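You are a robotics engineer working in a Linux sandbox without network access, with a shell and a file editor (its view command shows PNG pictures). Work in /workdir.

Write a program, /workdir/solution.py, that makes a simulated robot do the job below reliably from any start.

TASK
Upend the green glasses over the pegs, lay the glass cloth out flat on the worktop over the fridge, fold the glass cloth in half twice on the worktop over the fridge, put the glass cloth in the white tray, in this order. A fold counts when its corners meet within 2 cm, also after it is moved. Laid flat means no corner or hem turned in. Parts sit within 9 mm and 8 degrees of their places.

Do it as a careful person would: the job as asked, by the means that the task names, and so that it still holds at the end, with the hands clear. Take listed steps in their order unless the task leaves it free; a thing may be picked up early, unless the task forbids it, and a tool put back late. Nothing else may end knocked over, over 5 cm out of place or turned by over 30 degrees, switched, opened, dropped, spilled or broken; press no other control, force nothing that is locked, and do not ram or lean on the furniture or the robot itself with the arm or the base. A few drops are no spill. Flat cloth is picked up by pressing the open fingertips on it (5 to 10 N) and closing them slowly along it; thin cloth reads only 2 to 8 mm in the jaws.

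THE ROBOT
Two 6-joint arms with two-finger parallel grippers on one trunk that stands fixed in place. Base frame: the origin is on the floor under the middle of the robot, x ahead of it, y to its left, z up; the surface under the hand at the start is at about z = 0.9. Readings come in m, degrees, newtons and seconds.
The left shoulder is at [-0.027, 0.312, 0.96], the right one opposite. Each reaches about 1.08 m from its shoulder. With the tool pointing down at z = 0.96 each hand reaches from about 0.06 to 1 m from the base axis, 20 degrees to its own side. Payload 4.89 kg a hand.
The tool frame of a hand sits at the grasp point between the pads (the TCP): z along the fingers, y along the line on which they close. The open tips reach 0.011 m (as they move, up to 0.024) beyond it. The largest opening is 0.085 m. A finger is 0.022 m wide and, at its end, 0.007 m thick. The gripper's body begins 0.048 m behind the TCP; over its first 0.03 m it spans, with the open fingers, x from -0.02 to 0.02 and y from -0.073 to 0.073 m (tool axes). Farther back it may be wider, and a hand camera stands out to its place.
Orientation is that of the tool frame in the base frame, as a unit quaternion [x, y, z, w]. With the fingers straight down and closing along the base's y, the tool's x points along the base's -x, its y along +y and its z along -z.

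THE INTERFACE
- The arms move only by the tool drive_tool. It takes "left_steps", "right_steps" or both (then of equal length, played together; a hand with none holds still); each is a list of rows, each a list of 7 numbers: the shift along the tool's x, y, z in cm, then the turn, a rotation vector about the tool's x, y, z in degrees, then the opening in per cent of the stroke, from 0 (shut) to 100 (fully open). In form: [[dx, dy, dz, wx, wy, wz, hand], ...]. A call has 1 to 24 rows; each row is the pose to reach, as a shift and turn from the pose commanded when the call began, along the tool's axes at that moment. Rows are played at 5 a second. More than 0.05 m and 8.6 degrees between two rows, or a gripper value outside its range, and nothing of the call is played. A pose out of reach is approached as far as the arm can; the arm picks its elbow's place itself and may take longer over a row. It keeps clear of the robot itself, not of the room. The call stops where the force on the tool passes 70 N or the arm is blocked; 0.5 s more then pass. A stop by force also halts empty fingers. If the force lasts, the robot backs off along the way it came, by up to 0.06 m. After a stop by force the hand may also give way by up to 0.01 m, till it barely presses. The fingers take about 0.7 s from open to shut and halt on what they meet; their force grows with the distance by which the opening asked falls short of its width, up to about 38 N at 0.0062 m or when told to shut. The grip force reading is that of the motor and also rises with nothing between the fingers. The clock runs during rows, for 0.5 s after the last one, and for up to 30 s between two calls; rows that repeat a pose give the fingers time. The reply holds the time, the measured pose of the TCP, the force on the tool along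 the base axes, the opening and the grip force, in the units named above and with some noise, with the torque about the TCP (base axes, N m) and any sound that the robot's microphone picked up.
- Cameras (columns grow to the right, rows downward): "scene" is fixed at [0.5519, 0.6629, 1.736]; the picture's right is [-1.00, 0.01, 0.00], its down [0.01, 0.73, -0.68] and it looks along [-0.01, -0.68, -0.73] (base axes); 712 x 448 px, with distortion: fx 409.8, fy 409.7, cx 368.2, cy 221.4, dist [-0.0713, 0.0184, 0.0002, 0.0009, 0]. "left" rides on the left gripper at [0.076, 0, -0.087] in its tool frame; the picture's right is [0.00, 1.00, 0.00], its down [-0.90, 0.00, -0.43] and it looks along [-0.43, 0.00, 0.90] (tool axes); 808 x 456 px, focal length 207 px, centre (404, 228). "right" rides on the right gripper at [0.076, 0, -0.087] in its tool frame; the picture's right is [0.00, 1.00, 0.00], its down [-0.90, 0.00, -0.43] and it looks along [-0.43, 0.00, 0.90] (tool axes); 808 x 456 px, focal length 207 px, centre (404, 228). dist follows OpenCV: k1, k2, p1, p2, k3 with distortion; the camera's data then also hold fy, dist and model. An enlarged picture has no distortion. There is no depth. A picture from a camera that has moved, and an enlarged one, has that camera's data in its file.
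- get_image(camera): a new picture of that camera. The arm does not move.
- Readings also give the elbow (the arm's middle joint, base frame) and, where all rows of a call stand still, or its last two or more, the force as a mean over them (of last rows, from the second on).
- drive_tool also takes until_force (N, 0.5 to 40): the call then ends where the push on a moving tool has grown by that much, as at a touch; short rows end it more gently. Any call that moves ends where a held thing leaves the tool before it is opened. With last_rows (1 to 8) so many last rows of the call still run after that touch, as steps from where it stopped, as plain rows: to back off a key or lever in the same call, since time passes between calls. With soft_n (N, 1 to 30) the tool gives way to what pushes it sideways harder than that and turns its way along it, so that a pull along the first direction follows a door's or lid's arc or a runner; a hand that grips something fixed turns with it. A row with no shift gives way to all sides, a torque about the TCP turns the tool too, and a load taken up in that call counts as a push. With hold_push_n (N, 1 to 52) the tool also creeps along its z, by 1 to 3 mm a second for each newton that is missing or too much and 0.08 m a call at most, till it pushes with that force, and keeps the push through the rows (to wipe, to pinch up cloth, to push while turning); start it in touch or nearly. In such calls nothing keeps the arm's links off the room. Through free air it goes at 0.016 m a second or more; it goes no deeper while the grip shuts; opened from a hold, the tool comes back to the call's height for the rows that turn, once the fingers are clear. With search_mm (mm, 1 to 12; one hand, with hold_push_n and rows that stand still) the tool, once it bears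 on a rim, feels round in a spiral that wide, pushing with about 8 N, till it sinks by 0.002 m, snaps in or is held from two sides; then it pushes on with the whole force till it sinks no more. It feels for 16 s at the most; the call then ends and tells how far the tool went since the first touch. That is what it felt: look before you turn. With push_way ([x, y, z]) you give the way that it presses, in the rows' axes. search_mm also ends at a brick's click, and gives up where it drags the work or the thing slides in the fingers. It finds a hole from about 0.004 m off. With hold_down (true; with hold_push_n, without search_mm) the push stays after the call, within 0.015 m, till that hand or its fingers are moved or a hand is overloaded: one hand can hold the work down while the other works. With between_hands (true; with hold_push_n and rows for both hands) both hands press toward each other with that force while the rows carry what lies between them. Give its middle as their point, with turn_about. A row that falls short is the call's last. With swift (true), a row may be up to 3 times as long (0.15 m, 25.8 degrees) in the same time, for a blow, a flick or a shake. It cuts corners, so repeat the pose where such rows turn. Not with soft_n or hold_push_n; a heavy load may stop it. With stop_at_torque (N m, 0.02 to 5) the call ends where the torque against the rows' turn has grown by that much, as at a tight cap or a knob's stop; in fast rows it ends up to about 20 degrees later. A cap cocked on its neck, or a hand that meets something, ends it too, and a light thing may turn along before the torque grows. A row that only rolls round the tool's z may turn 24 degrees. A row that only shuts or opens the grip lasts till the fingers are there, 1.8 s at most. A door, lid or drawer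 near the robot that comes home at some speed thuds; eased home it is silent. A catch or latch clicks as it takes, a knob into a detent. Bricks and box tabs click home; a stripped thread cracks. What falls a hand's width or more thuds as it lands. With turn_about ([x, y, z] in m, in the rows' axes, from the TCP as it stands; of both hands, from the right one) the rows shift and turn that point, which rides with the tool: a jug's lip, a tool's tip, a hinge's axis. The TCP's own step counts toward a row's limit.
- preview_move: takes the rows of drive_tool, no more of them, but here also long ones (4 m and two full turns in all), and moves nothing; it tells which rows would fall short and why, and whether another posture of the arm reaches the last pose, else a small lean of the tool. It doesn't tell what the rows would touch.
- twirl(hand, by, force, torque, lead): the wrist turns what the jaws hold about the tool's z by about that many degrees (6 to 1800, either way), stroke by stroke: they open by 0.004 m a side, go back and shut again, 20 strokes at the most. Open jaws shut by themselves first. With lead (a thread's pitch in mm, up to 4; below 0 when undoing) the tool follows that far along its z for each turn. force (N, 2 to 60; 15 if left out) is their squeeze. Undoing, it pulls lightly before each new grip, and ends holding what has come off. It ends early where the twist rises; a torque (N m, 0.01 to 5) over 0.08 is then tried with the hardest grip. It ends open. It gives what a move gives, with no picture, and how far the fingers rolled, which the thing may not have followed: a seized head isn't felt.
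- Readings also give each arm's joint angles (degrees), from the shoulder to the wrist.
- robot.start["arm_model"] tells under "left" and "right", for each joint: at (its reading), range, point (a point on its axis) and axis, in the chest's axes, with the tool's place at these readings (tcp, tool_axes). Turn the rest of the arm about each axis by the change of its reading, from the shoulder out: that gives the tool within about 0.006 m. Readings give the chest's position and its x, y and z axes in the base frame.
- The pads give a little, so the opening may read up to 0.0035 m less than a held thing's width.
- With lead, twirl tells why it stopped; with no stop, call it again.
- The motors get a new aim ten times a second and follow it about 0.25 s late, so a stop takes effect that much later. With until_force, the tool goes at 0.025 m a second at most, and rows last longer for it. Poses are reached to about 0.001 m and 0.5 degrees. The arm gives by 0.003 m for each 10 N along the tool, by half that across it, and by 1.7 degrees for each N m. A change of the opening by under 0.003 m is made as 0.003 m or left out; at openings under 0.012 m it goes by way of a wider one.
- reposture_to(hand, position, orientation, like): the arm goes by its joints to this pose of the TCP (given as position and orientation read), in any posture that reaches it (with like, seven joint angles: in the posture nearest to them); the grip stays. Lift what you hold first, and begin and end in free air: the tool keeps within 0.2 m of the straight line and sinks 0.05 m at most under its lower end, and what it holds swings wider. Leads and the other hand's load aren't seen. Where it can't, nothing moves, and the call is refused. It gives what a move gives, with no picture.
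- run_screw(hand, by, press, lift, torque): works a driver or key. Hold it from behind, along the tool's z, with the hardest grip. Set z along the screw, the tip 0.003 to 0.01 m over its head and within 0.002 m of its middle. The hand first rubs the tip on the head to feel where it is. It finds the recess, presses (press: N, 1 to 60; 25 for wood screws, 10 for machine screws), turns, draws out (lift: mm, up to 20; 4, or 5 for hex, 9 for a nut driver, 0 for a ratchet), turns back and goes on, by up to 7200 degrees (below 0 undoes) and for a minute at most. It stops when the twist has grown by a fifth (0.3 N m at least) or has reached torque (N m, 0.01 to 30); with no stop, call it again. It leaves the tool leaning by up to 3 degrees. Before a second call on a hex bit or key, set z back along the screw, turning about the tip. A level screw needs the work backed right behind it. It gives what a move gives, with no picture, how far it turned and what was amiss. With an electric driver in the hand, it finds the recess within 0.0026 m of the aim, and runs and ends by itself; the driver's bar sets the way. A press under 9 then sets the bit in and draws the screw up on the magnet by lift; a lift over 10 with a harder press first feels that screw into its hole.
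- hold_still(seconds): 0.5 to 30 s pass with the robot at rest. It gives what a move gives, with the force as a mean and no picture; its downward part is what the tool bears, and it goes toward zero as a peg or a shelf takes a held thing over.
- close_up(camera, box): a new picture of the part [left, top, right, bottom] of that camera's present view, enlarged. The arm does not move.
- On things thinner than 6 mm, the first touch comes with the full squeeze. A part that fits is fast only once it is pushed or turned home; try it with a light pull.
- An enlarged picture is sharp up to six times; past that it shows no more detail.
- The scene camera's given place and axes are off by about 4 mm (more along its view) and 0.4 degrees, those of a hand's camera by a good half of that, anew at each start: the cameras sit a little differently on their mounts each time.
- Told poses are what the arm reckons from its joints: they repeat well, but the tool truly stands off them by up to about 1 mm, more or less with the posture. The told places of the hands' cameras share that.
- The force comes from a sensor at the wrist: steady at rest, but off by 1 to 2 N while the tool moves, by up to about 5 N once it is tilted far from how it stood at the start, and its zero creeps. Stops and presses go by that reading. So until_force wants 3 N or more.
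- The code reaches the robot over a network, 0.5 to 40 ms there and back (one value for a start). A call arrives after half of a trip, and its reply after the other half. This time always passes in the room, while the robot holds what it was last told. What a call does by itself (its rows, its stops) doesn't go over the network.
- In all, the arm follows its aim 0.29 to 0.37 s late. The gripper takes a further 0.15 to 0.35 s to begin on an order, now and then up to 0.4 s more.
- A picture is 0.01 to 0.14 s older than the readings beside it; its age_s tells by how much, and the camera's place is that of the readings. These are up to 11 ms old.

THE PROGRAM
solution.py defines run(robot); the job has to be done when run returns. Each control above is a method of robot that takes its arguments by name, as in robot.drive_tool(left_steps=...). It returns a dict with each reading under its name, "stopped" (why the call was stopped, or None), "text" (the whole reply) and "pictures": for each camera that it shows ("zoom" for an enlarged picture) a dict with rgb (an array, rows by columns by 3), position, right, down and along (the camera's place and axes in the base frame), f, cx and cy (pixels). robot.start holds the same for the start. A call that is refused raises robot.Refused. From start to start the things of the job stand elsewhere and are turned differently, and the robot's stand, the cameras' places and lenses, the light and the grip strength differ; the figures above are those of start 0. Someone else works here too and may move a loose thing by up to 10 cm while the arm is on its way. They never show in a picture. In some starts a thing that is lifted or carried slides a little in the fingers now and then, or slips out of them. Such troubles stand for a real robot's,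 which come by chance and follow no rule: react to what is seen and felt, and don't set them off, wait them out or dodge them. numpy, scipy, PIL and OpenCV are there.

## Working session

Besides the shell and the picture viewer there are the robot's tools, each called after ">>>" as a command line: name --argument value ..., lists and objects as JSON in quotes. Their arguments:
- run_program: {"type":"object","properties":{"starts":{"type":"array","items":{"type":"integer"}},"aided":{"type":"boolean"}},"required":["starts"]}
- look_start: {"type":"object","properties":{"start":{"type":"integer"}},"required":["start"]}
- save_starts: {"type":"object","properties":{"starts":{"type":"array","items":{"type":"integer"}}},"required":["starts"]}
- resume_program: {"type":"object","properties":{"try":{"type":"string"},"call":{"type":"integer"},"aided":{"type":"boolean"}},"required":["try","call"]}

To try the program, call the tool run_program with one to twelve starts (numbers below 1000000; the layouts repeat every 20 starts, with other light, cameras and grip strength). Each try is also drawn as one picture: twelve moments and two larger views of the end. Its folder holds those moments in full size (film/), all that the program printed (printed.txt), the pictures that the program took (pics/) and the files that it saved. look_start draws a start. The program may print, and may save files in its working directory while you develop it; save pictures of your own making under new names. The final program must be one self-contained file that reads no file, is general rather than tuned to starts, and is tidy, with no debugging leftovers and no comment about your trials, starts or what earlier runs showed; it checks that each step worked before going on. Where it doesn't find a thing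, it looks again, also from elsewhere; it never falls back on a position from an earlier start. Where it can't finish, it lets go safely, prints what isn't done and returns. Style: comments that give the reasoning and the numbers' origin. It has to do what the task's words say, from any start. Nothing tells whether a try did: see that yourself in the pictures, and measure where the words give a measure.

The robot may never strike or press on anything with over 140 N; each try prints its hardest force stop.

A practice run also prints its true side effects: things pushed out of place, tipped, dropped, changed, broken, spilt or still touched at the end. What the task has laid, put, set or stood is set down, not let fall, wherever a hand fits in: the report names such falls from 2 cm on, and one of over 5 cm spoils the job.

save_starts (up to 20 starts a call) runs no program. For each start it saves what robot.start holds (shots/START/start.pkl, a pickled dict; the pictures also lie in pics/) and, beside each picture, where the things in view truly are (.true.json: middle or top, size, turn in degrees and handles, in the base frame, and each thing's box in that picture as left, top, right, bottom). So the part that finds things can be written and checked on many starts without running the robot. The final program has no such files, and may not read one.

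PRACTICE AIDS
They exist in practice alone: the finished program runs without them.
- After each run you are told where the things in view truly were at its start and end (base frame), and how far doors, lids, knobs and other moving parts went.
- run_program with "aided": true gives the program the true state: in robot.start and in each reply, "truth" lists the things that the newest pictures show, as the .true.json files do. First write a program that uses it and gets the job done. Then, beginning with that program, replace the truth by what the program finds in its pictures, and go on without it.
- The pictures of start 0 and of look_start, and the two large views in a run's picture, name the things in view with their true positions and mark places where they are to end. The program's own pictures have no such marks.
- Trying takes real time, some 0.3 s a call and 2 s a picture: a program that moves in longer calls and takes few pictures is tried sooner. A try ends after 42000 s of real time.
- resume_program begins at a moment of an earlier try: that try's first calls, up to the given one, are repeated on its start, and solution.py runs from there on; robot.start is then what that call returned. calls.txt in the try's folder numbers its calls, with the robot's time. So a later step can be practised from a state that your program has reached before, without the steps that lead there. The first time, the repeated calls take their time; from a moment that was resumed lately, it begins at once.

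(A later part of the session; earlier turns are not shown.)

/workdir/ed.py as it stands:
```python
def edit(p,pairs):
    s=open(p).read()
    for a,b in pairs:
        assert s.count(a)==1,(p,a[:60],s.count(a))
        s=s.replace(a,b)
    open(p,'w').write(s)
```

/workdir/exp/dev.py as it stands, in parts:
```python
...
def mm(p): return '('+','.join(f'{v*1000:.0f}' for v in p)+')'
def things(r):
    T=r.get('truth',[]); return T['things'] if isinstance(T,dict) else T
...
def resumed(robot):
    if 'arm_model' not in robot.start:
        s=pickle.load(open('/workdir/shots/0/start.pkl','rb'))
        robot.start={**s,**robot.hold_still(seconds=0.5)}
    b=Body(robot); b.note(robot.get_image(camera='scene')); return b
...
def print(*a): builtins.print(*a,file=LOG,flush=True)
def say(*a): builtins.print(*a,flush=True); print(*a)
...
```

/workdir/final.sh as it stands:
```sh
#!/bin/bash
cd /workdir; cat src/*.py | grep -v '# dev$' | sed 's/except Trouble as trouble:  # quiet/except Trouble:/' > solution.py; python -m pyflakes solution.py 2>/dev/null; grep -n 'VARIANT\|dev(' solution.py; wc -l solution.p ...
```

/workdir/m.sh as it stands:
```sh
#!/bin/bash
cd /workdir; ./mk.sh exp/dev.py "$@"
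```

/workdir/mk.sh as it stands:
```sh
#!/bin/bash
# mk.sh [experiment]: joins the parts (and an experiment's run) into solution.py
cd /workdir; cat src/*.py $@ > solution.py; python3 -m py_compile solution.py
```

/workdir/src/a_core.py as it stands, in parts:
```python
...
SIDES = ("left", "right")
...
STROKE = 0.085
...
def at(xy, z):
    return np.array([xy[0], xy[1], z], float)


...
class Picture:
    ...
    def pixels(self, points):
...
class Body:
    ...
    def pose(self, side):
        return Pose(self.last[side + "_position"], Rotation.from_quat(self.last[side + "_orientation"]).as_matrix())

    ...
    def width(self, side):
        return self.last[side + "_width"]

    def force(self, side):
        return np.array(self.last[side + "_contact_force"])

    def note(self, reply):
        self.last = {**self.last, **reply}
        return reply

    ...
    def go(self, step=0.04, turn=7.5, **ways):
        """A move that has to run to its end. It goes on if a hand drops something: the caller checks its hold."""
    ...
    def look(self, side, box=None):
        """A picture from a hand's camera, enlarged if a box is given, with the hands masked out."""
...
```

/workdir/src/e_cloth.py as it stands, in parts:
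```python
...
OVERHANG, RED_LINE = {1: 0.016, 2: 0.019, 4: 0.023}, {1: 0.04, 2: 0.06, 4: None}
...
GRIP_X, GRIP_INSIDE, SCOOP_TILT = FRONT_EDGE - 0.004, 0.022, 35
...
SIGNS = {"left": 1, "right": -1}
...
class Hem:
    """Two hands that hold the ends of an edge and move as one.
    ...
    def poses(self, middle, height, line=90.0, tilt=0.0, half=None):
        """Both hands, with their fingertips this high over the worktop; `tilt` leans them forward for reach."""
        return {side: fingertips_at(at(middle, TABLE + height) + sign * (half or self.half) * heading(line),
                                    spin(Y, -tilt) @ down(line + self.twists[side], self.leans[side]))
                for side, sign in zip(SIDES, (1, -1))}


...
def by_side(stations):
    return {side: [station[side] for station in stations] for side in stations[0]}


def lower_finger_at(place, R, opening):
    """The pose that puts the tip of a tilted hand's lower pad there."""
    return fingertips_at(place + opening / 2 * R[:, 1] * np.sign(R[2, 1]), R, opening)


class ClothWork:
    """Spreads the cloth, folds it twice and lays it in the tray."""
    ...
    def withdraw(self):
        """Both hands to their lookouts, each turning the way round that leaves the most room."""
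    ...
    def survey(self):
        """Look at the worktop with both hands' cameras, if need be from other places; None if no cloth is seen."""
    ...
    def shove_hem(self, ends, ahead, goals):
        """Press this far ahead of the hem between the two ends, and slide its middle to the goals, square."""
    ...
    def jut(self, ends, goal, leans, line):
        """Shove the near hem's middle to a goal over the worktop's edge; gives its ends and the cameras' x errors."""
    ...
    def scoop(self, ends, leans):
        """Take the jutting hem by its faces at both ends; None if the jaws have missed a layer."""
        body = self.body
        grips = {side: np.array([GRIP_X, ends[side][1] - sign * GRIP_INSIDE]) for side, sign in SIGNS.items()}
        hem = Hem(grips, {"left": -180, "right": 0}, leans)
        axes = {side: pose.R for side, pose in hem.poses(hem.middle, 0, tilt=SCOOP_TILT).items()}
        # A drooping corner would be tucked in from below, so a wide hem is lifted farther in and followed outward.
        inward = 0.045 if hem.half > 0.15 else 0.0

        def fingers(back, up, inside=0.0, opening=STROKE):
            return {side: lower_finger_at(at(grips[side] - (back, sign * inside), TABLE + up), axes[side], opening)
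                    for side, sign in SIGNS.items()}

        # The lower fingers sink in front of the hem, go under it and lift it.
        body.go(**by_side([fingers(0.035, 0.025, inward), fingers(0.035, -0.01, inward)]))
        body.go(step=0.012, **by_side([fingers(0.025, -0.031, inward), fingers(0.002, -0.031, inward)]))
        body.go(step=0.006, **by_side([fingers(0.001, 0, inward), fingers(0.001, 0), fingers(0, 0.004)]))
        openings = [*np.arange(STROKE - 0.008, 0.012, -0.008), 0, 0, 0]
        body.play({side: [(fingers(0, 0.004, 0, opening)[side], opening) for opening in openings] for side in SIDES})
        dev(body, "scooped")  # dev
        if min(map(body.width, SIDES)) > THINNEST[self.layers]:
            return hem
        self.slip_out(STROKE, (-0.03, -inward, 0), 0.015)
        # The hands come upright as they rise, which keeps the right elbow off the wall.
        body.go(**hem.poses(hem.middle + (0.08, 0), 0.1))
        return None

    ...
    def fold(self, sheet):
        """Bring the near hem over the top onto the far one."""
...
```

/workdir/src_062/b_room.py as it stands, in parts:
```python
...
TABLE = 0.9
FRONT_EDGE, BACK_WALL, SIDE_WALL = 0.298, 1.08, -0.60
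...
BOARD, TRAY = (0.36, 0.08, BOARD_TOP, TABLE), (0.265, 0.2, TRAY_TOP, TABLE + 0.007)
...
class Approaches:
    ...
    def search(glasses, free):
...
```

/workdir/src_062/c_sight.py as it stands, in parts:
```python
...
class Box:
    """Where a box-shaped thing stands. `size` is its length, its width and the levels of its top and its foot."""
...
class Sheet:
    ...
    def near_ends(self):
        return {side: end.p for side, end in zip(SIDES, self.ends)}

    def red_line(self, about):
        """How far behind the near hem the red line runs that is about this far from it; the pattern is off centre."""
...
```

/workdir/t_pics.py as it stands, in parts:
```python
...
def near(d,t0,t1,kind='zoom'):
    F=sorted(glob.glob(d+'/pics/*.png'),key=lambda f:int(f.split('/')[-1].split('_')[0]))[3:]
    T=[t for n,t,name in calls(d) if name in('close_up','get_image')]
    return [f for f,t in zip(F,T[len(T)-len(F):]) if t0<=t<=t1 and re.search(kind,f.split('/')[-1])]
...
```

View /workdir/v/a.png

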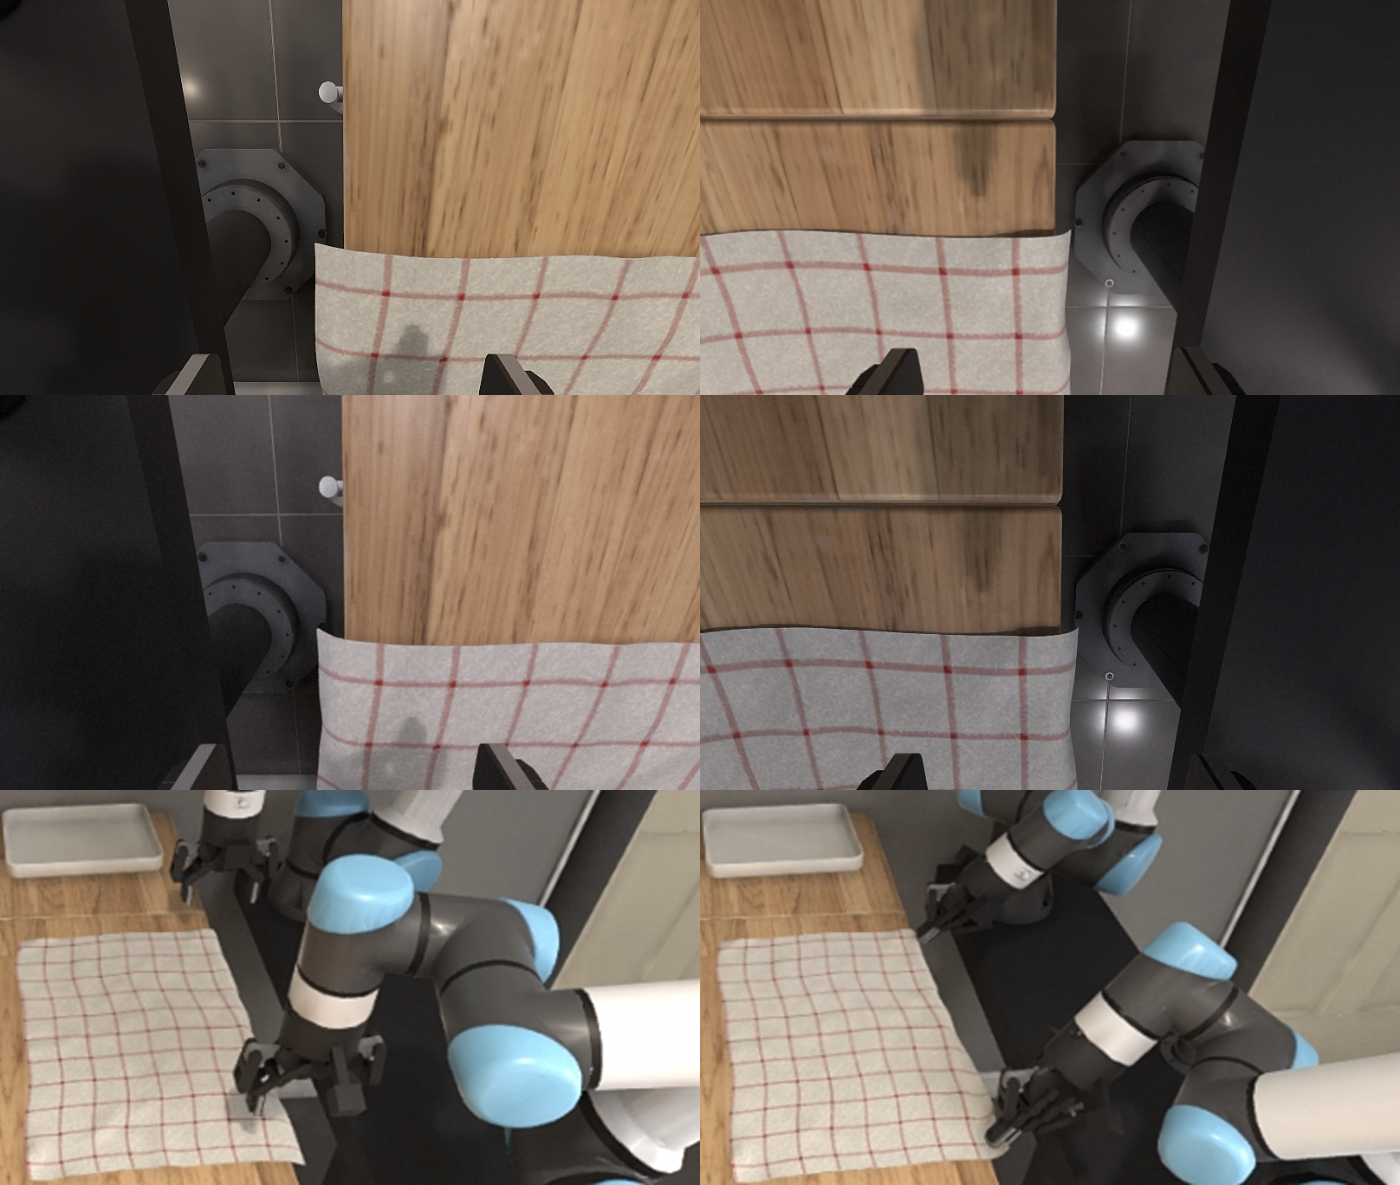

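```bash
cd /workdir; cat > t_dr.py <<'E'
import re,glob,numpy as np
R=[]
for d in sorted(glob.glob('runs/0[4-6]*_start*')):
    try: L=open(d+'/log.txt').read().split('\n')
    except: continue
    f=False;e=None
    for l in L:
        if l.startswith('=='): f=l.startswith('== fold1')
        if not f: continue
        if ' edge ' in l and ' T ' in l: e=l
        if ' scooped ' in l and e:
            C=np.array([eval(c) for c in re.findall(r'\([-\d]+,[-\d]+,[-\d]+\)',e.split(' T ')[1])]); near=C[C[:,0]<330]; far=C[C[:,0]>500]
            if len(near)!=2 or len(far)!=2: continue
            seen=[eval(c) for c in re.findall(r'\([-\d]+,[-\d]+\)',e)[1:3]]; w=re.findall(r'w([\d.]+)',l)
            if len(seen)<2: continue
            for i in (0,1):
                n=near[np.argsort(-near[:,1])[i]]; R.append((298-seen[i][0],298-n[0],n[2],float(w[i]),d[5:],i))
R.sort()
for o in range(8,36,2):
    r=[x for x in R if o<=x[0]<o+2]
    if r: print(o,len(r),' '.join(f"{x[1]}/{x[2]}{'!' if x[3]<1 else ''}" for x in r)[:330])
print([x for x in R if x[3]<1])
E
python t_dr.py
```

```text
12 17 5/-19 9/-2 9/7 10/-19 10/-4 12/-8 12/-2 12/3 13/-1 18/-19 9/-3 10/-5 11/-3 11/-3 11/-2 11/-1 14/-4
14 19 10/-13 10/-3 10/2 11/-6 11/2 11/5 13/-5 13/0 13/1 14/-7 15/-8 12/-4 12/0 13/-7 13/-4 14/-2 15/-2 15/3 17/-9
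16 41 9/13 9/20 10/-8 11/-14 11/-8 11/0 11/1 11/7 12/-12 12/-10 12/-6 12/-4 12/-4 12/0 13/-5 13/-5 13/-4 13/-2 13/-2 13/1 14/-12 14/-5 14/-3 14/-2 14/1 14/3 15/-7 15/-4 15/-3 15/1 16/-6 17/-7 10/-9 12/-8 13/-9 14/-10 14/-6 14/-5 14/-3 14/-3 16/-11
18 31 8/-14! 9/-15! 9/-14! 10/-13! 11/-10 12/-7 13/-7 13/-7 13/-6 13/-5 13/-5 13/-5 13/-4 13/-4 14/-8 14/-2 14/-2 15/2 16/-7 16/-6 16/-5 17/-3 18/-4 21/-9 10/-10 11/-7 13/-9 14/-7 15/-6 15/-4 16/-18
20 29 7/-13 11/-11 12/-10 12/-9 12/-2 14/-8 14/-7 14/-7 14/-4 14/-2 15/-11 15/-9 15/-8 15/-5 15/0 15/5 17/-8 17/0 10/-11 11/-13 13/3 15/-8 15/-8 15/-7 16/-10 16/-10 16/-4 20/-4 20/1
22 12 12/-13 12/-11 12/-11 12/-11 14/-13 15/-9 15/-7 15/2 17/-6 18/0 20/-6 15/-8
24 3 18/-6 19/0 14/4
26 2 11/-20 23/-13
28 3 13/-21! 12/-24! 21/-18
34 1 5/-31
[(18, np.int64(8), np.int64(-14), 0.0, '063_start146', 1), (18, np.int64(9), np.int64(-15), 0.0, '064_start147', 1), (18, np.int64(9), np.int64(-14), 0.0, '064_start147', 1), (18, np.int64(10), np.int64(-13), 0.0, '064_start147', 1), (28, np.int64(13), np.int64(-21), 0.0, '063_start146', 1), (29, np.int64(12), np.int64(-24), 0.0, '064_start147', 1)]
```

```bash
cd /workdir && cat > exp/e46.py <<'E'


def run(robot):
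    b=resumed(robot); T=things(b.last); t=[t for t in T if t['name']=='white tray'][0]
    W=ClothWork(b,Box(TRAY,*t['centre'][:2],t['yaw']),[]); W.withdraw()
    grips={'left':np.array([GRIP_X,.165]),'right':np.array([GRIP_X,-.135])}
    hem=Hem(grips,{"left":-180,"right":0},dict.fromkeys(SIDES,-8))
    axes={s:p.R for s,p in hem.poses(hem.middle,0,tilt=SCOOP_TILT).items()}
    F=lambda s,back,up:lower_finger_at(at(grips[s]-(back,0),TABLE+up),axes[s],STROKE)
    b.opening.update(left=STROKE,right=STROKE)
    b.go(**hem.poses(hem.middle+(.03,0),.1))
    b.go(**{s:[F(s,.035,.025),F(s,.035,-.01)] for s in SIDES})
    for s in SIDES:
        for up in (-.008,-.02,-.031):
            b.go(step=.012,**{s:[F(s,.015,up),F(s,.004,up)]}); f0=b.note(robot.hold_still(seconds=.5))[s+'_contact_force']
            out=[]
            for back in np.arange(0,-.0085,-.001):
                b.go(**{s:F(s,back,up)}); f=np.array(b.note(robot.hold_still(seconds=.5))[s+'_contact_force'])-f0
                out.append(f"{(GRIP_X-back)*1000:.0f}:{f[0]:.1f}")
                if abs(f[0])>8: break
            say(s,up,*out); b.go(**{s:F(s,.015,up)})
        b.go(**{s:F(s,.035,-.01)})
E
./m.sh exp/e46.py
```

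```text
(no output)
```

>>> resume_program --try "062_start146" --call 246 --aided true

```text
start 146: the program ran to its end; ended at 643 s after 126 calls; force stops 0; side effects: none; picture: runs/065_start146/film.png
truly, at the start (base frame, m): peg board middle [0.842, -0.25, 0.947], turned -95.0 degrees; green juice glass middle [0.573, -0.119, 0.97], turned -103.0 degrees; green juice glass middle [0.634, -0.285, 0.97], turned -99.0 degrees; green juice glass middle [0.738, -0.34, 0.97], turned -130.0 degrees; green juice glass middle [0.707, -0.425, 0.97], turned -96.0 degrees; green juice glass middle [0.741, -0.53, 0.97], turned -116.0 degrees; glass cloth middle [0.473, -0.271, 0.916], its own corners [[0.364, -0.347, 0.901], [0.594, -0.361, 0.903], [0.588, -0.199, 0.901], [0.357, -0.215, 0.901]], 28% lying open; worktop over the fridge top [0.57, 0.06, 0.9], turned -90.0 degrees; cloth tray top [0.48, -0.478, 0.904], turned 2.0 degrees; white tray middle [0.48, -0.478, 0.915], turned 2.0 degrees
truly, at the end (base frame, m): peg board middle [0.842, -0.25, 0.947], turned -95.0 degrees; green juice glass middle [0.85, -0.183, 0.986], turned 3.0 degrees; green juice glass middle [0.844, -0.252, 0.986], turned -12.0 degrees; green juice glass middle [0.83, -0.394, 0.986], turned -19.0 degrees; green juice glass middle [0.857, -0.114, 0.986], turned -113.0 degrees; green juice glass middle [0.835, -0.325, 0.986], turned -54.0 degrees; glass cloth middle [0.512, 0.049, 0.901], its own corners [[0.668, 0.27, 0.904], [0.67, -0.165, 0.901], [0.357, -0.17, 0.901], [0.362, 0.271, 0.901]], 100% lying open; worktop over the fridge top [0.57, 0.06, 0.9], turned -90.0 degrees; cloth tray top [0.48, -0.478, 0.904], turned 2.0 degrees; white tray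 middle [0.48, -0.478, 0.915], turned 2.0 degrees
truly, parts that move: kitchen scale tare button slides from 0 (shut) to 2 (open) mm: -0 at the start, -0 to -0 on the way, -0 at the end; fridge wall switch turns from 0 (shut) to 14 (open) degrees: -0 at the start, -0 to -0 on the way, -0 at the end; kettle switch turns from 0 (shut) to 14 (open) degrees: 0 at the start, 0 to 0 on the way, 0 at the end
left -0.008 294:-0.1 295:0.3 296:-0.2 297:0.2 298:0.2 299:-1.1 300:-2.7 301:-5.8 302:-8.8
left -0.02 294:0.2 295:0.0 296:-0.4 297:0.2 298:0.0 299:-0.6 300:-3.1 301:-5.8 302:-8.9
left -0.031 294:-0.3 295:-0.1 296:-0.4 297:0.1 298:-0.5 299:-1.7 300:-3.4 301:-6.4 302:-9.1
right -0.008 294:0.2 295:0.1 296:0.2 297:0.3 298:-1.7 299:-3.1 300:-6.1 301:-9.4
right -0.02 294:-0.3 295:-0.4 296:-0.3 297:-0.4 298:-3.1 299:-4.4 300:-7.2 301:-10.3
right -0.031 294:-0.3 295:0.0 296:0.3 297:0.0 298:-2.1 299:-3.4 300:-6.2 301:-9.6
```

```bash
cd /workdir
python - <<'E'
from ed import edit
edit('src/e_cloth.py',[
('''        # The lower fingers sink in front of the hem, go under it and lift it.
        body.go(**by_side([fingers(0.035, 0.025, inward), fingers(0.035, -0.01, inward)]))
        body.go(step=0.012, **by_side([fingers(0.025, -0.031, inward), fingers(0.002, -0.031, inward)]))
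        body.go(step=0.006, **by_side([fingers(0.001, 0, inward), fingers(0.001, 0), fingers(0, 0.004)]))
''','''        # The lower fingers sink in front of the hem, go under it and lift it. They rise 1 mm off the worktop's
        # front face, as a hem may curl down to within 4 mm of that.
        close = GRIP_X - (FRONT_EDGE - 0.001)
        body.go(**by_side([fingers(0.035, 0.025, inward), fingers(0.035, -0.01, inward)]))
        body.go(step=0.012, **by_side([fingers(0.025, -0.031, inward), fingers(close, -0.031, inward)]))
        body.go(step=0.006, **by_side([fingers(close, -0.007, inward), fingers(0, 0, inward), fingers(0, 0),
                                       fingers(0, 0.004)]))
'''),
])
E
cat > exp/e47.py <<'E'


def run(robot):
    b=resumed(robot); T=things(b.last); t=[t for t in T if t['name']=='white tray'][0]
    W=ClothWork(b,Box(TRAY,*t['centre'][:2],t['yaw']),[]); W.pulled=2; W.ironings=2; W.slant=.015
    OVERHANG[1]=OV
    try: W.fold(W.survey()); W.survey()
    except Trouble as e: say('TROUBLE',repr(e)[:100],round(b.last['time']))
    for l in open('log.txt').read().split('\n'):
        if re.search('edge|scooped|released|span',l): builtins.print(re.sub(r' T [\d.]+','',l)[:170])
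import re
OV=.016
E
./m.sh exp/e47.py
```

```text
(no output)
```

>>> resume_program --try "062_start146" --call 246 --aided true

```text
start 146: the program ran to its end; ended at 591 s after 71 calls; force stops 0; side effects: none; picture: runs/066_start146/film.png
truly, at the start (base frame, m): peg board middle [0.842, -0.25, 0.947], turned -95.0 degrees; green juice glass middle [0.573, -0.119, 0.97], turned -103.0 degrees; green juice glass middle [0.634, -0.285, 0.97], turned -99.0 degrees; green juice glass middle [0.738, -0.34, 0.97], turned -130.0 degrees; green juice glass middle [0.707, -0.425, 0.97], turned -96.0 degrees; green juice glass middle [0.741, -0.53, 0.97], turned -116.0 degrees; glass cloth middle [0.473, -0.271, 0.916], its own corners [[0.364, -0.347, 0.901], [0.594, -0.361, 0.903], [0.588, -0.199, 0.901], [0.357, -0.215, 0.901]], 28% lying open; worktop over the fridge top [0.57, 0.06, 0.9], turned -90.0 degrees; cloth tray top [0.48, -0.478, 0.904], turned 2.0 degrees; white tray middle [0.48, -0.478, 0.915], turned 2.0 degrees
truly, at the end (base frame, m): peg board middle [0.842, -0.25, 0.947], turned -95.0 degrees; green juice glass middle [0.85, -0.183, 0.986], turned 3.0 degrees; green juice glass middle [0.844, -0.252, 0.986], turned -12.0 degrees; green juice glass middle [0.83, -0.394, 0.986], turned -19.0 degrees; green juice glass middle [0.857, -0.114, 0.986], turned -113.0 degrees; green juice glass middle [0.835, -0.325, 0.986], turned -54.0 degrees; glass cloth middle [0.453, 0.018, 0.903], its own corners [[0.521, 0.241, 0.901], [0.529, -0.192, 0.901], [0.527, -0.202, 0.913], [0.525, 0.236, 0.902]], 52% lying open; worktop over the fridge top [0.57, 0.06, 0.9], turned -90.0 degrees; cloth tray top [0.48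, -0.478, 0.904], turned 2.0 degrees; small wine glass middle [0.62, 0.495, 0.976], turned -90.0 degrees; teaspoon middle [0.65, 0.415, 0.907], turned -4.0 degrees; white tray middle [0.48, -0.478, 0.915], turned 2.0 degrees; kitchen scale tare button middle [0.864, 0.205, 0.919], slid to -0.0 (shut 0.0, open 0.002)
truly, parts that move: kitchen scale tare button slides from 0 (shut) to 2 (open) mm: -0 at the start, -0 to -0 on the way, -0 at the end
519 edge (1,2) (282,229) (281,-207) L(303,212,80)w85.1 R(303,-182,80)w85.1 (590,235,3) (593,-200,1) (290,-208,-14) (284,232,-4) D 535 531
530 scooped L(294,207,4)w1.6 R(293,-185,5)w0.0 (588,237,2) (593,-199,1) (290,-206,-14) (283,225,20) D 534 526
547 edge (1,2) (280,233) (265,-201) L(303,212,77)w85.1 R(302,-180,77)w85.1 (589,231,3) (578,-203,1) (295,-199,-29) (281,236,-4) D 522 530
557 edge (0,2) (279,233) (272,-201) L(303,211,76)w85.1 R(304,-181,77)w85.1 (590,232,3) (578,-202,1) (287,-201,-19) (281,235,-4) D 529 528
568 scooped L(295,211,4)w2.1 R(296,-179,5)w2.3 (581,237,1) (579,-201,1) (294,-200,7) (282,225,24) D 523 520
   span 0.397 [ 0.1 -3.5  0.2] [0.3 1.9 1. ]
586 released L(504,256,107)w23.7 R(502,-218,109)w24.4 (521,241,1) (529,-192,1) (527,-202,13) (525,236,2) G 6 16 all 443
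```

>>> resume_program --try "062_start147" --call 246 --aided true

```text
start 147: the program ran to its end; ended at 563 s after 59 calls; force stops 1, the hardest at 84 N; side effects: none; picture: runs/067_start147/film.png
truly, at the start (base frame, m): peg board middle [0.789, -0.341, 0.947], turned -89.0 degrees; green juice glass middle [0.657, -0.084, 0.97], turned -127.0 degrees; green juice glass middle [0.692, -0.269, 0.97], turned -107.0 degrees; green juice glass middle [0.696, -0.351, 0.97], turned -88.0 degrees; green juice glass middle [0.704, -0.444, 0.97], turned -85.0 degrees; green juice glass middle [0.676, -0.528, 0.97], turned -77.0 degrees; glass cloth middle [0.473, -0.271, 0.916], its own corners [[0.364, -0.347, 0.901], [0.594, -0.361, 0.903], [0.588, -0.199, 0.901], [0.357, -0.215, 0.901]], 28% lying open; worktop over the fridge top [0.57, 0.06, 0.9], turned -90.0 degrees; cloth tray top [0.496, -0.486, 0.904], turned 0.0 degrees; white tray middle [0.496, -0.486, 0.915], turned 0.0 degrees
truly, at the end (base frame, m): peg board middle [0.789, -0.341, 0.947], turned -89.0 degrees; green juice glass middle [0.788, -0.204, 0.986], turned -53.0 degrees; green juice glass middle [0.792, -0.411, 0.986], turned -163.0 degrees; green juice glass middle [0.791, -0.341, 0.986], turned -152.0 degrees; green juice glass middle [0.792, -0.479, 0.986], turned 146.0 degrees; green juice glass middle [0.787, -0.268, 0.986], turned 107.0 degrees; glass cloth middle [0.413, 0.014, 0.898], its own corners [[0.575, 0.234, 0.905], [0.557, -0.2, 0.901], [0.294, -0.196, 0.855], [0.279, 0.232, 0.874]], 90% lying open; worktop over the fridge top [0.57, 0.06, 0.9], turned -90.0 degrees; cloth tray top [0.496, -0.486, 0.904], turned 0.0 degrees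; white tray middle [0.496, -0.486, 0.915], turned 0.0 degrees; teaspoon middle [0.65, 0.415, 0.907], turned -4.0 degrees; small wine glass middle [0.62, 0.495, 0.976], turned -90.0 degrees
truly, parts that move: kitchen scale tare button slides from 0 (shut) to 2 (open) mm: -0 at the start, -0 to -0 on the way, -0 at the end; fridge wall switch turns from 0 (shut) to 14 (open) degrees: -0 at the start, -0 to -0 on the way, -0 at the end; top right counter drawer slides from 0 (shut) to 655 (open) mm: 0 at the start, 0 to 0 on the way, 0 at the end; kettle switch turns from 0 (shut) to 14 (open) degrees: 0 at the start, 0 to 0 on the way, 0 at the end
TROUBLE Trouble("the jaws do not get all the cloth's layers") 563
497 edge (2,-3) (278,230) (280,-203) L(302,212,76)w85.1 R(303,-180,77)w85.1 (588,238,5) (590,-193,2) (288,-204,-14) (283,234,-10) D 535 526
508 scooped L(293,208,6)w2.0 R(293,-182,1)w0.0 (580,243,4) (590,-190,4) (289,-204,-15) (280,229,25) D 534 522
522 edge (1,-3) (277,230) (279,-198) L(303,212,76)w85.1 R(302,-179,76)w85.1 (580,243,4) (589,-190,4) (287,-200,-14) (278,232,-7) D 531 524
532 scooped L(295,209,5)w2.0 R(293,-176,1)w0.0 (580,243,4) (589,-189,4) (289,-201,-15) (280,225,26) D 531 517
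546 edge (1,-3) (271,227) (274,-197) L(302,208,77)w85.1 R(301,-176,77)w85.1 (580,243,5) (584,-191,2) (287,-200,-18) (275,227,-13) D 532 520
558 scooped L(293,205,1)w10.4 R(292,-175,1)w0.0 (575,244,4) (581,-190,4) (290,-199,-21) (273,224,19) D 527 516
```

```bash
cd /workdir; tail -22 runs/067_start147/calls.txt | tr '\n' ';'; tail -12 runs/067_start147/log.txt | cut -c1-200; cat > exp/e48.py <<'E'


def run(robot):
    b=resumed(robot); T=things(b.last); t=[t for t in T if t['name']=='white tray'][0]
    W=ClothWork(b,Box(TRAY,*t['centre'][:2],t['yaw']),[]); S=W.survey(); leans=dict.fromkeys(SIDES,-8)
    b.opening.update(left=STROKE,right=STROKE)
    ends,err=W.jut(S.near_ends(),np.array([FRONT_EDGE-.016,.085-.16*S.width]),leans,S.red_line(.04))
    grips = {side: np.array([GRIP_X, ends[side][1] - sign * GRIP_INSIDE]) for side, sign in SIGNS.items()}
    hem = Hem(grips, {"left": -180, "right": 0}, leans)
    axes = {side: pose.R for side, pose in hem.poses(hem.middle, 0, tilt=SCOOP_TILT).items()}
    def fingers(back, up, inside=0.0, opening=STROKE):
        return {side: lower_finger_at(at(grips[side] - (back, sign * inside), TABLE + up), axes[side], opening) for side, sign in SIGNS.items()}
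    i=.045; c=-.003; ims=[]
    b.go(**by_side([fingers(0.035, 0.025, i), fingers(0.035, -0.01, i)]))
    for st in [(.025,-.031,i),(c,-.031,i),(c,-.018,i),(c,-.012,i),(c,-.007,i),(0,0,i),(0,0,.03),(0,0,.015),(0,0,0)]:
        b.go(step=.006,**fingers(*st)); p=b.look('right'); u,v=p.pixels(fingers(*st)['right'].p+np.array([0,0,0])-0*Z)
        u,v=p.pixels(at(grips['right']-(st[0],-st[2]),TABLE+st[1]))
        z=b.look('right',[u-100,v-70,u+100,v+43]).rgb[:,:,::-1].copy(); cv2.putText(z,str(st),(5,25),0,.8,(0,255,255),2); ims.append(cv2.resize(z,(520,294)))
        say(st,b.force('left'),b.force('right'))
    cv2.imwrite('film_a.png',np.vstack([np.hstack(ims[k:k+3]) for k in (0,3,6)]))
E
./m.sh exp/e48.py
```

```text
284 534.1 s drive_tool;285 536.3 s drive_tool;286 537.3 s drive_tool;287 539.1 s drive_tool;288 540.7 s drive_tool;289 542.5 s drive_tool;290 543.7 s drive_tool;291 543.7 s get_image;292 544.9 s drive_tool;293 546.1 s drive_tool;294 546.1 s close_up;295 546.1 s close_up;296 546.1 s get_image;297 548.1 s drive_tool;298 549.9 s drive_tool;299 553.9 s drive_tool;300 557.5 s drive_tool;301 557.5 s get_image;302 558.4 s drive_tool;303 560.6 s drive_tool;304 561.5 s drive_tool;305 563.4 s drive_tool;508 scooped L(293,208,6)w2.0 R(293,-182,1)w0.0 T 0.97 (580,243,4) (590,-190,4) (289,-204,-15) (280,229,25) D 534 522
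519 shoved L(368,172,1)w86.0 R(368,-142,1)w85.7 T 0.97 (580,243,4) (589,-190,4) (286,-200,-13) (279,232,-7) D 532 524
   over 0.23 0.24 -2
   over 0.18 0.25 -2
522 edge (1,-3) (277,230) (279,-198) L(303,212,76)w85.1 R(302,-179,76)w85.1 T 0.96 (580,243,4) (589,-190,4) (287,-200,-14) (278,232,-7) D 531 524
532 scooped L(295,209,5)w2.0 R(293,-176,1)w0.0 T 0.97 (580,243,4) (589,-189,4) (289,-201,-15) (280,225,26) D 531 517
544 shoved L(365,170,1)w86.0 R(365,-139,1)w85.7 T 0.96 (580,243,4) (585,-190,2) (285,-199,-16) (274,227,-11) D 532 520
   over 0.22 0.24 -3
   over 0.18 0.21 -1
546 edge (1,-3) (271,227) (274,-197) L(302,208,77)w85.1 R(301,-176,77)w85.1 T 0.96 (580,243,5) (584,-191,2) (287,-200,-18) (275,227,-13) D 532 520
558 scooped L(293,205,1)w10.4 R(292,-175,1)w0.0 T 0.95 (575,244,4) (581,-190,4) (290,-199,-21) (273,224,19) D 527 516
TROUBLE Trouble("the jaws do not get all the cloth's layers") 563
```

>>> resume_program --try "062_start147" --call 246 --aided true

```text
start 147: the program ran to its end; ended at 512 s after 42 calls; force stops 0; side effects: glass cloth is still touched; picture: runs/068_start147/film.png
truly, at the start (base frame, m): peg board middle [0.789, -0.341, 0.947], turned -89.0 degrees; green juice glass middle [0.657, -0.084, 0.97], turned -127.0 degrees; green juice glass middle [0.692, -0.269, 0.97], turned -107.0 degrees; green juice glass middle [0.696, -0.351, 0.97], turned -88.0 degrees; green juice glass middle [0.704, -0.444, 0.97], turned -85.0 degrees; green juice glass middle [0.676, -0.528, 0.97], turned -77.0 degrees; glass cloth middle [0.473, -0.271, 0.916], its own corners [[0.364, -0.347, 0.901], [0.594, -0.361, 0.903], [0.588, -0.199, 0.901], [0.357, -0.215, 0.901]], 28% lying open; worktop over the fridge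 top [0.57, 0.06, 0.9], turned -90.0 degrees; cloth tray top [0.496, -0.486, 0.904], turned 0.0 degrees; white tray middle [0.496, -0.486, 0.915], turned 0.0 degrees
truly, at the end (base frame, m): peg board middle [0.789, -0.341, 0.947], turned -89.0 degrees; green juice glass middle [0.788, -0.204, 0.986], turned -53.0 degrees; green juice glass middle [0.792, -0.411, 0.986], turned -163.0 degrees; green juice glass middle [0.791, -0.341, 0.986], turned -152.0 degrees; green juice glass middle [0.792, -0.479, 0.986], turned 146.0 degrees; green juice glass middle [0.787, -0.268, 0.986], turned 107.0 degrees; glass cloth middle [0.432, 0.016, 0.901], its own corners [[0.588, 0.239, 0.905], [0.589, -0.192, 0.902], [0.29, -0.202, 0.884], [0.28, 0.234, 0.911]], 98% lying open; worktop over the fridge top [0.57, 0.06, 0.9], turned -90.0 degrees; cloth tray top [0.496, -0.486, 0.904], turned 0.0 degrees; white tray middle [0.496, -0.486, 0.915], turned 0.0 degrees
truly, parts that move: kitchen scale tare button slides from 0 (shut) to 2 (open) mm: -0 at the start, -0 to -0 on the way, -0 at the end
(0.025, -0.031, 0.045) [-2.7  1.1  0.2] [-0.2  1.6 -0.5]
(-0.003, -0.031, 0.045) [-2.8  0.4 -0.5] [ 0.1  1.7 -0.2]
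(-0.003, -0.018, 0.045) [-2.1  0.5 -1.6] [ 0.7  1.6 -1.2]
(-0.003, -0.012, 0.045) [-2.2  0.7 -1.7] [ 0.4  1.8 -1.1]
(-0.003, -0.007, 0.045) [-2.  -0.2 -1.2] [-0.2  1.6 -0.9]
(0, 0, 0.045) [-1.4  0.4 -1.2] [ 0.   1.5 -0.8]
(0, 0, 0.03) [-1.9  0.3 -1. ] [-0.2  1.9 -0.6]
(0, 0, 0.015) [-2.3 -0.1 -1. ] [-0.4  1.9 -0.2]
(0, 0, 0) [-1.4  0.5 -0.9] [ 0.3  2.2 -0.2]
```

```bash
cd /workdir && ./final.sh; ls runs/068_start147; cp runs/068_start147/film_a.png v/a.png
```

```text
1884 solution.py
calls.txt
film
film.png
film_a.png
log.txt
pics
printed.txt
solution.py
truth.jsonl
```

View /workdir/v/a.png

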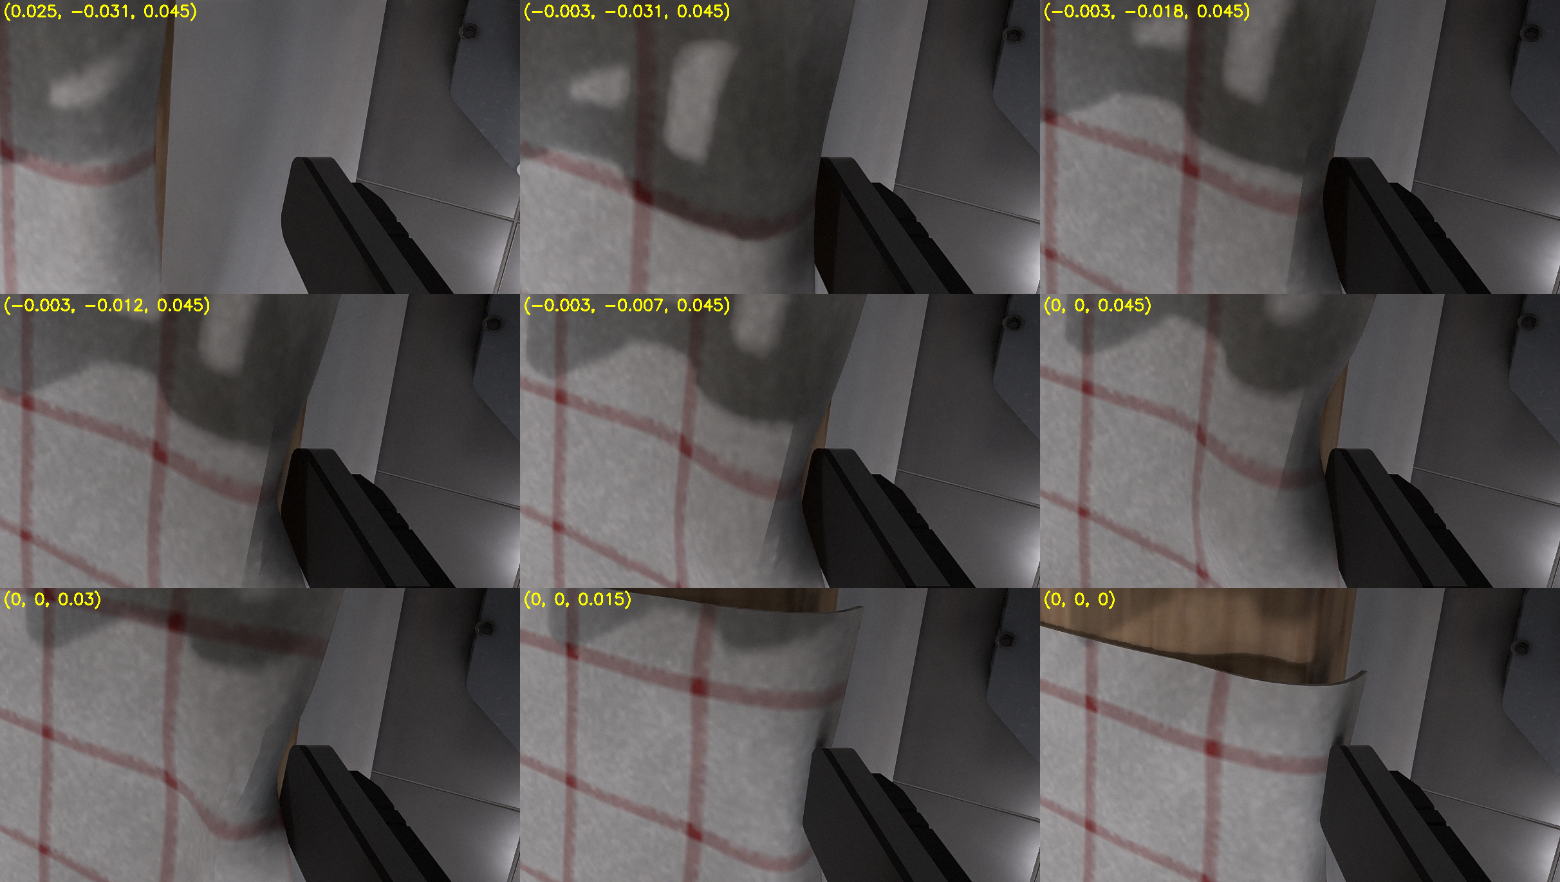

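```bash
cd /workdir && cat > exp/e49.py <<'E'


def run(robot):
    b=resumed(robot); T=things(b.last); t=[t for t in T if t['name']=='white tray'][0]
    W=ClothWork(b,Box(TRAY,*t['centre'][:2],t['yaw']),[]); leans=dict.fromkeys(SIDES,-8)
    play=b.play
    def loud(tr,**o):
        s=play(tr,**o)
        if s and not o.get('until_force'): say('   STOP',s[:90],round(b.last['time'],1))
        return s
    b.play=loud
    def near(): 
        b.note(robot.get_image(camera='scene')); C=[c for t in things(b.last) if t['name']=='glass cloth' for c in t['own_corners'] if c[0]<.4]
        return ' '.join(mm(np.array(c)-TABLE*Z) for c in sorted(C,key=lambda c:-c[1]))
    ims=[]
    for ov,name in VAR:
        S=W.survey(); b.opening.update(left=STROKE,right=STROKE)
        ends,err=W.jut(S.near_ends(),np.array([FRONT_EDGE-ov,.085-.16*S.width]),leans,S.red_line(.04)); before=near()
        grips = {side: np.array([GRIP_X, ends[side][1] - sign * GRIP_INSIDE]) for side, sign in SIGNS.items()}
        hem = Hem(grips, {"left": -180, "right": 0}, leans)
        axes = {side: pose.R for side, pose in hem.poses(hem.middle, 0, tilt=SCOOP_TILT).items()}
        def fingers(back, up, inside=0.0, opening=STROKE):
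            return {side: lower_finger_at(at(grips[side] - (back, sign * inside), TABLE + up), axes[side], opening) for side, sign in SIGNS.items()}
        P=PATHS[name]; i=P[0][2]
        b.go(**by_side([fingers(0.035, 0.025, .045), fingers(0.035, -0.01, .045)]))
        b.go(step=.012,**by_side([fingers(.025,-.031,i),fingers(*P[0])]))
        b.go(step=.006,**by_side([fingers(*p) for p in P[1:]]))
        p=b.look('right'); u,v=p.pixels(at(grips['right'],TABLE)); ims.append(cv2.resize(b.look('right',[u-100,v-70,u+100,v+43]).rgb[:,:,::-1],(400,226)))
        openings = [*np.arange(STROKE - 0.008, 0.012, -0.008), 0, 0, 0]
        b.play({side: [(fingers(0, 0.004, 0, opening)[side], opening) for opening in openings] for side in SIDES})
        say(ov,name,'seen',mm([ends[s][0] for s in SIDES]),before,'->',near(),mm([10*b.width(s) for s in SIDES]),b.force('left').round(),b.force('right').round())
        b.play({side: [(fingers(0, 0.004, 0, opening)[side], opening) for opening in [*np.arange(.013,STROKE+.001,.012),STROKE]] for side in SIDES})
        b.go(step=.008,**by_side([fingers(.03,.004,.045),fingers(.03,.02,.045)])); b.go(**hem.poses(hem.middle + (0.08, 0), 0.1))
        W.shove_hem(ends,.09,[np.array([.36,.04])])
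    ims+=[ims[0]*0]*(-len(ims)%3); cv2.imwrite('film_a.png',np.vstack([np.hstack(ims[k:k+3]) for k in range(0,len(ims),3)]))
i=.045; c=-.0025
PATHS={'old':[(.002,-.031,i),(.001,0,i),(.001,0,0),(0,.004,0)],
'close':[(c,-.031,i),(c,0,i),(c,0,0),(0,.004,0)],
'high':[(c,-.031,i),(c,.008,i),(c,.008,0),(0,.004,0)],
'plough':[(c,-.031,i),(c,.004,i),(-.009,.006,i),(-.009,.006,0),(0,.004,0)],
'direct':[(c,-.031,0),(c,0,0),(0,.004,0)]}
VAR=[(.012,'old'),(.012,'close'),(.016,'high'),(.016,'plough'),(.016,'direct'),(.016,'old')]
E
./m.sh exp/e49.py
```

```text
(no output)
```

>>> resume_program --try "062_start147" --call 246 --aided true

```text
start 147: the program ran to its end; ended at 729 s after 182 calls; force stops 0; side effects: none; picture: runs/069_start147/film.png
truly, at the start (base frame, m): peg board middle [0.789, -0.341, 0.947], turned -89.0 degrees; green juice glass middle [0.657, -0.084, 0.97], turned -127.0 degrees; green juice glass middle [0.692, -0.269, 0.97], turned -107.0 degrees; green juice glass middle [0.696, -0.351, 0.97], turned -88.0 degrees; green juice glass middle [0.704, -0.444, 0.97], turned -85.0 degrees; green juice glass middle [0.676, -0.528, 0.97], turned -77.0 degrees; glass cloth middle [0.473, -0.271, 0.916], its own corners [[0.364, -0.347, 0.901], [0.594, -0.361, 0.903], [0.588, -0.199, 0.901], [0.357, -0.215, 0.901]], 28% lying open; worktop over the fridge top [0.57, 0.06, 0.9], turned -90.0 degrees; cloth tray top [0.496, -0.486, 0.904], turned 0.0 degrees; white tray middle [0.496, -0.486, 0.915], turned 0.0 degrees
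truly, at the end (base frame, m): peg board middle [0.789, -0.341, 0.947], turned -89.0 degrees; green juice glass middle [0.788, -0.204, 0.986], turned -53.0 degrees; green juice glass middle [0.792, -0.411, 0.986], turned -163.0 degrees; green juice glass middle [0.791, -0.341, 0.986], turned -152.0 degrees; green juice glass middle [0.792, -0.479, 0.986], turned 146.0 degrees; green juice glass middle [0.787, -0.268, 0.986], turned 107.0 degrees; glass cloth middle [0.49, 0.037, 0.903], its own corners [[0.662, 0.239, 0.905], [0.598, -0.174, 0.901], [0.357, -0.18, 0.901], [0.35, 0.256, 0.901]], 88% lying open; worktop over the fridge top [0.57, 0.06, 0.9], turned -90.0 degrees; cloth tray top [0.496, -0.486, 0.904], turned 0.0 degrees; white tray middle [0.496, -0.486, 0.915], turned 0.0 degrees; kitchen scale tare button middle [0.864, 0.205, 0.919], slid to -0.0 (shut 0.0, open 0.002)
truly, parts that move: kitchen scale tare button slides from 0 (shut) to 2 (open) mm: -0 at the start, -0 to -0 on the way, -0 at the end
0.012 old seen (282,282) (286,236,-9) (289,-203,-13) -> (282,231,17) (289,-203,-13) (20,0) [-0.  0.  3.] [ 0.  2. -1.]
   STOP stopped in row 3 (left hand): the held thing left the tool; the commanded pose is now the  520.6
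0.012 close seen (282,279) (284,236,-4) (288,-203,-15) -> (282,231,19) (288,-201,-20) (20,0) [0. 0. 4.] [ 0.  2. -1.]
   STOP stopped in row 3 (left hand): the held thing left the tool; the commanded pose is now the  561.7
0.016 high seen (276,271) (279,237,-5) (288,-200,-21) -> (280,227,25) (296,-200,-4) (20,20) [ 2.  1. 10.] [ 0.  2. -1.]
   STOP stopped in row 3 (left hand): the held thing left the tool; the commanded pose is now the  603.6
   STOP stopped in row 3 (right hand): the held thing left the tool; the commanded pose is now the 618.3
0.016 plough seen (280,277) (282,234,-5) (287,-198,-14) -> (282,229,23) (283,-195,24) (20,20) [-0.  0.  3.] [2. 1. 5.]
   STOP stopped in row 3 (left hand): the held thing left the tool; the commanded pose is now the  660.2
0.016 direct seen (280,281) (281,232,-5) (287,-200,-13) -> (283,228,21) (284,-199,19) (17,20) [-2.  1. -1.] [1. 1. 1.]
   STOP stopped in row 3 (left hand): the held thing left the tool; the commanded pose is now the  700.6
0.016 old seen (279,275) (281,235,-5) (283,-200,-15) -> (281,227,22) (298,-202,2) (20,20) [-1.  0.  1.] [1. 2. 5.]
```

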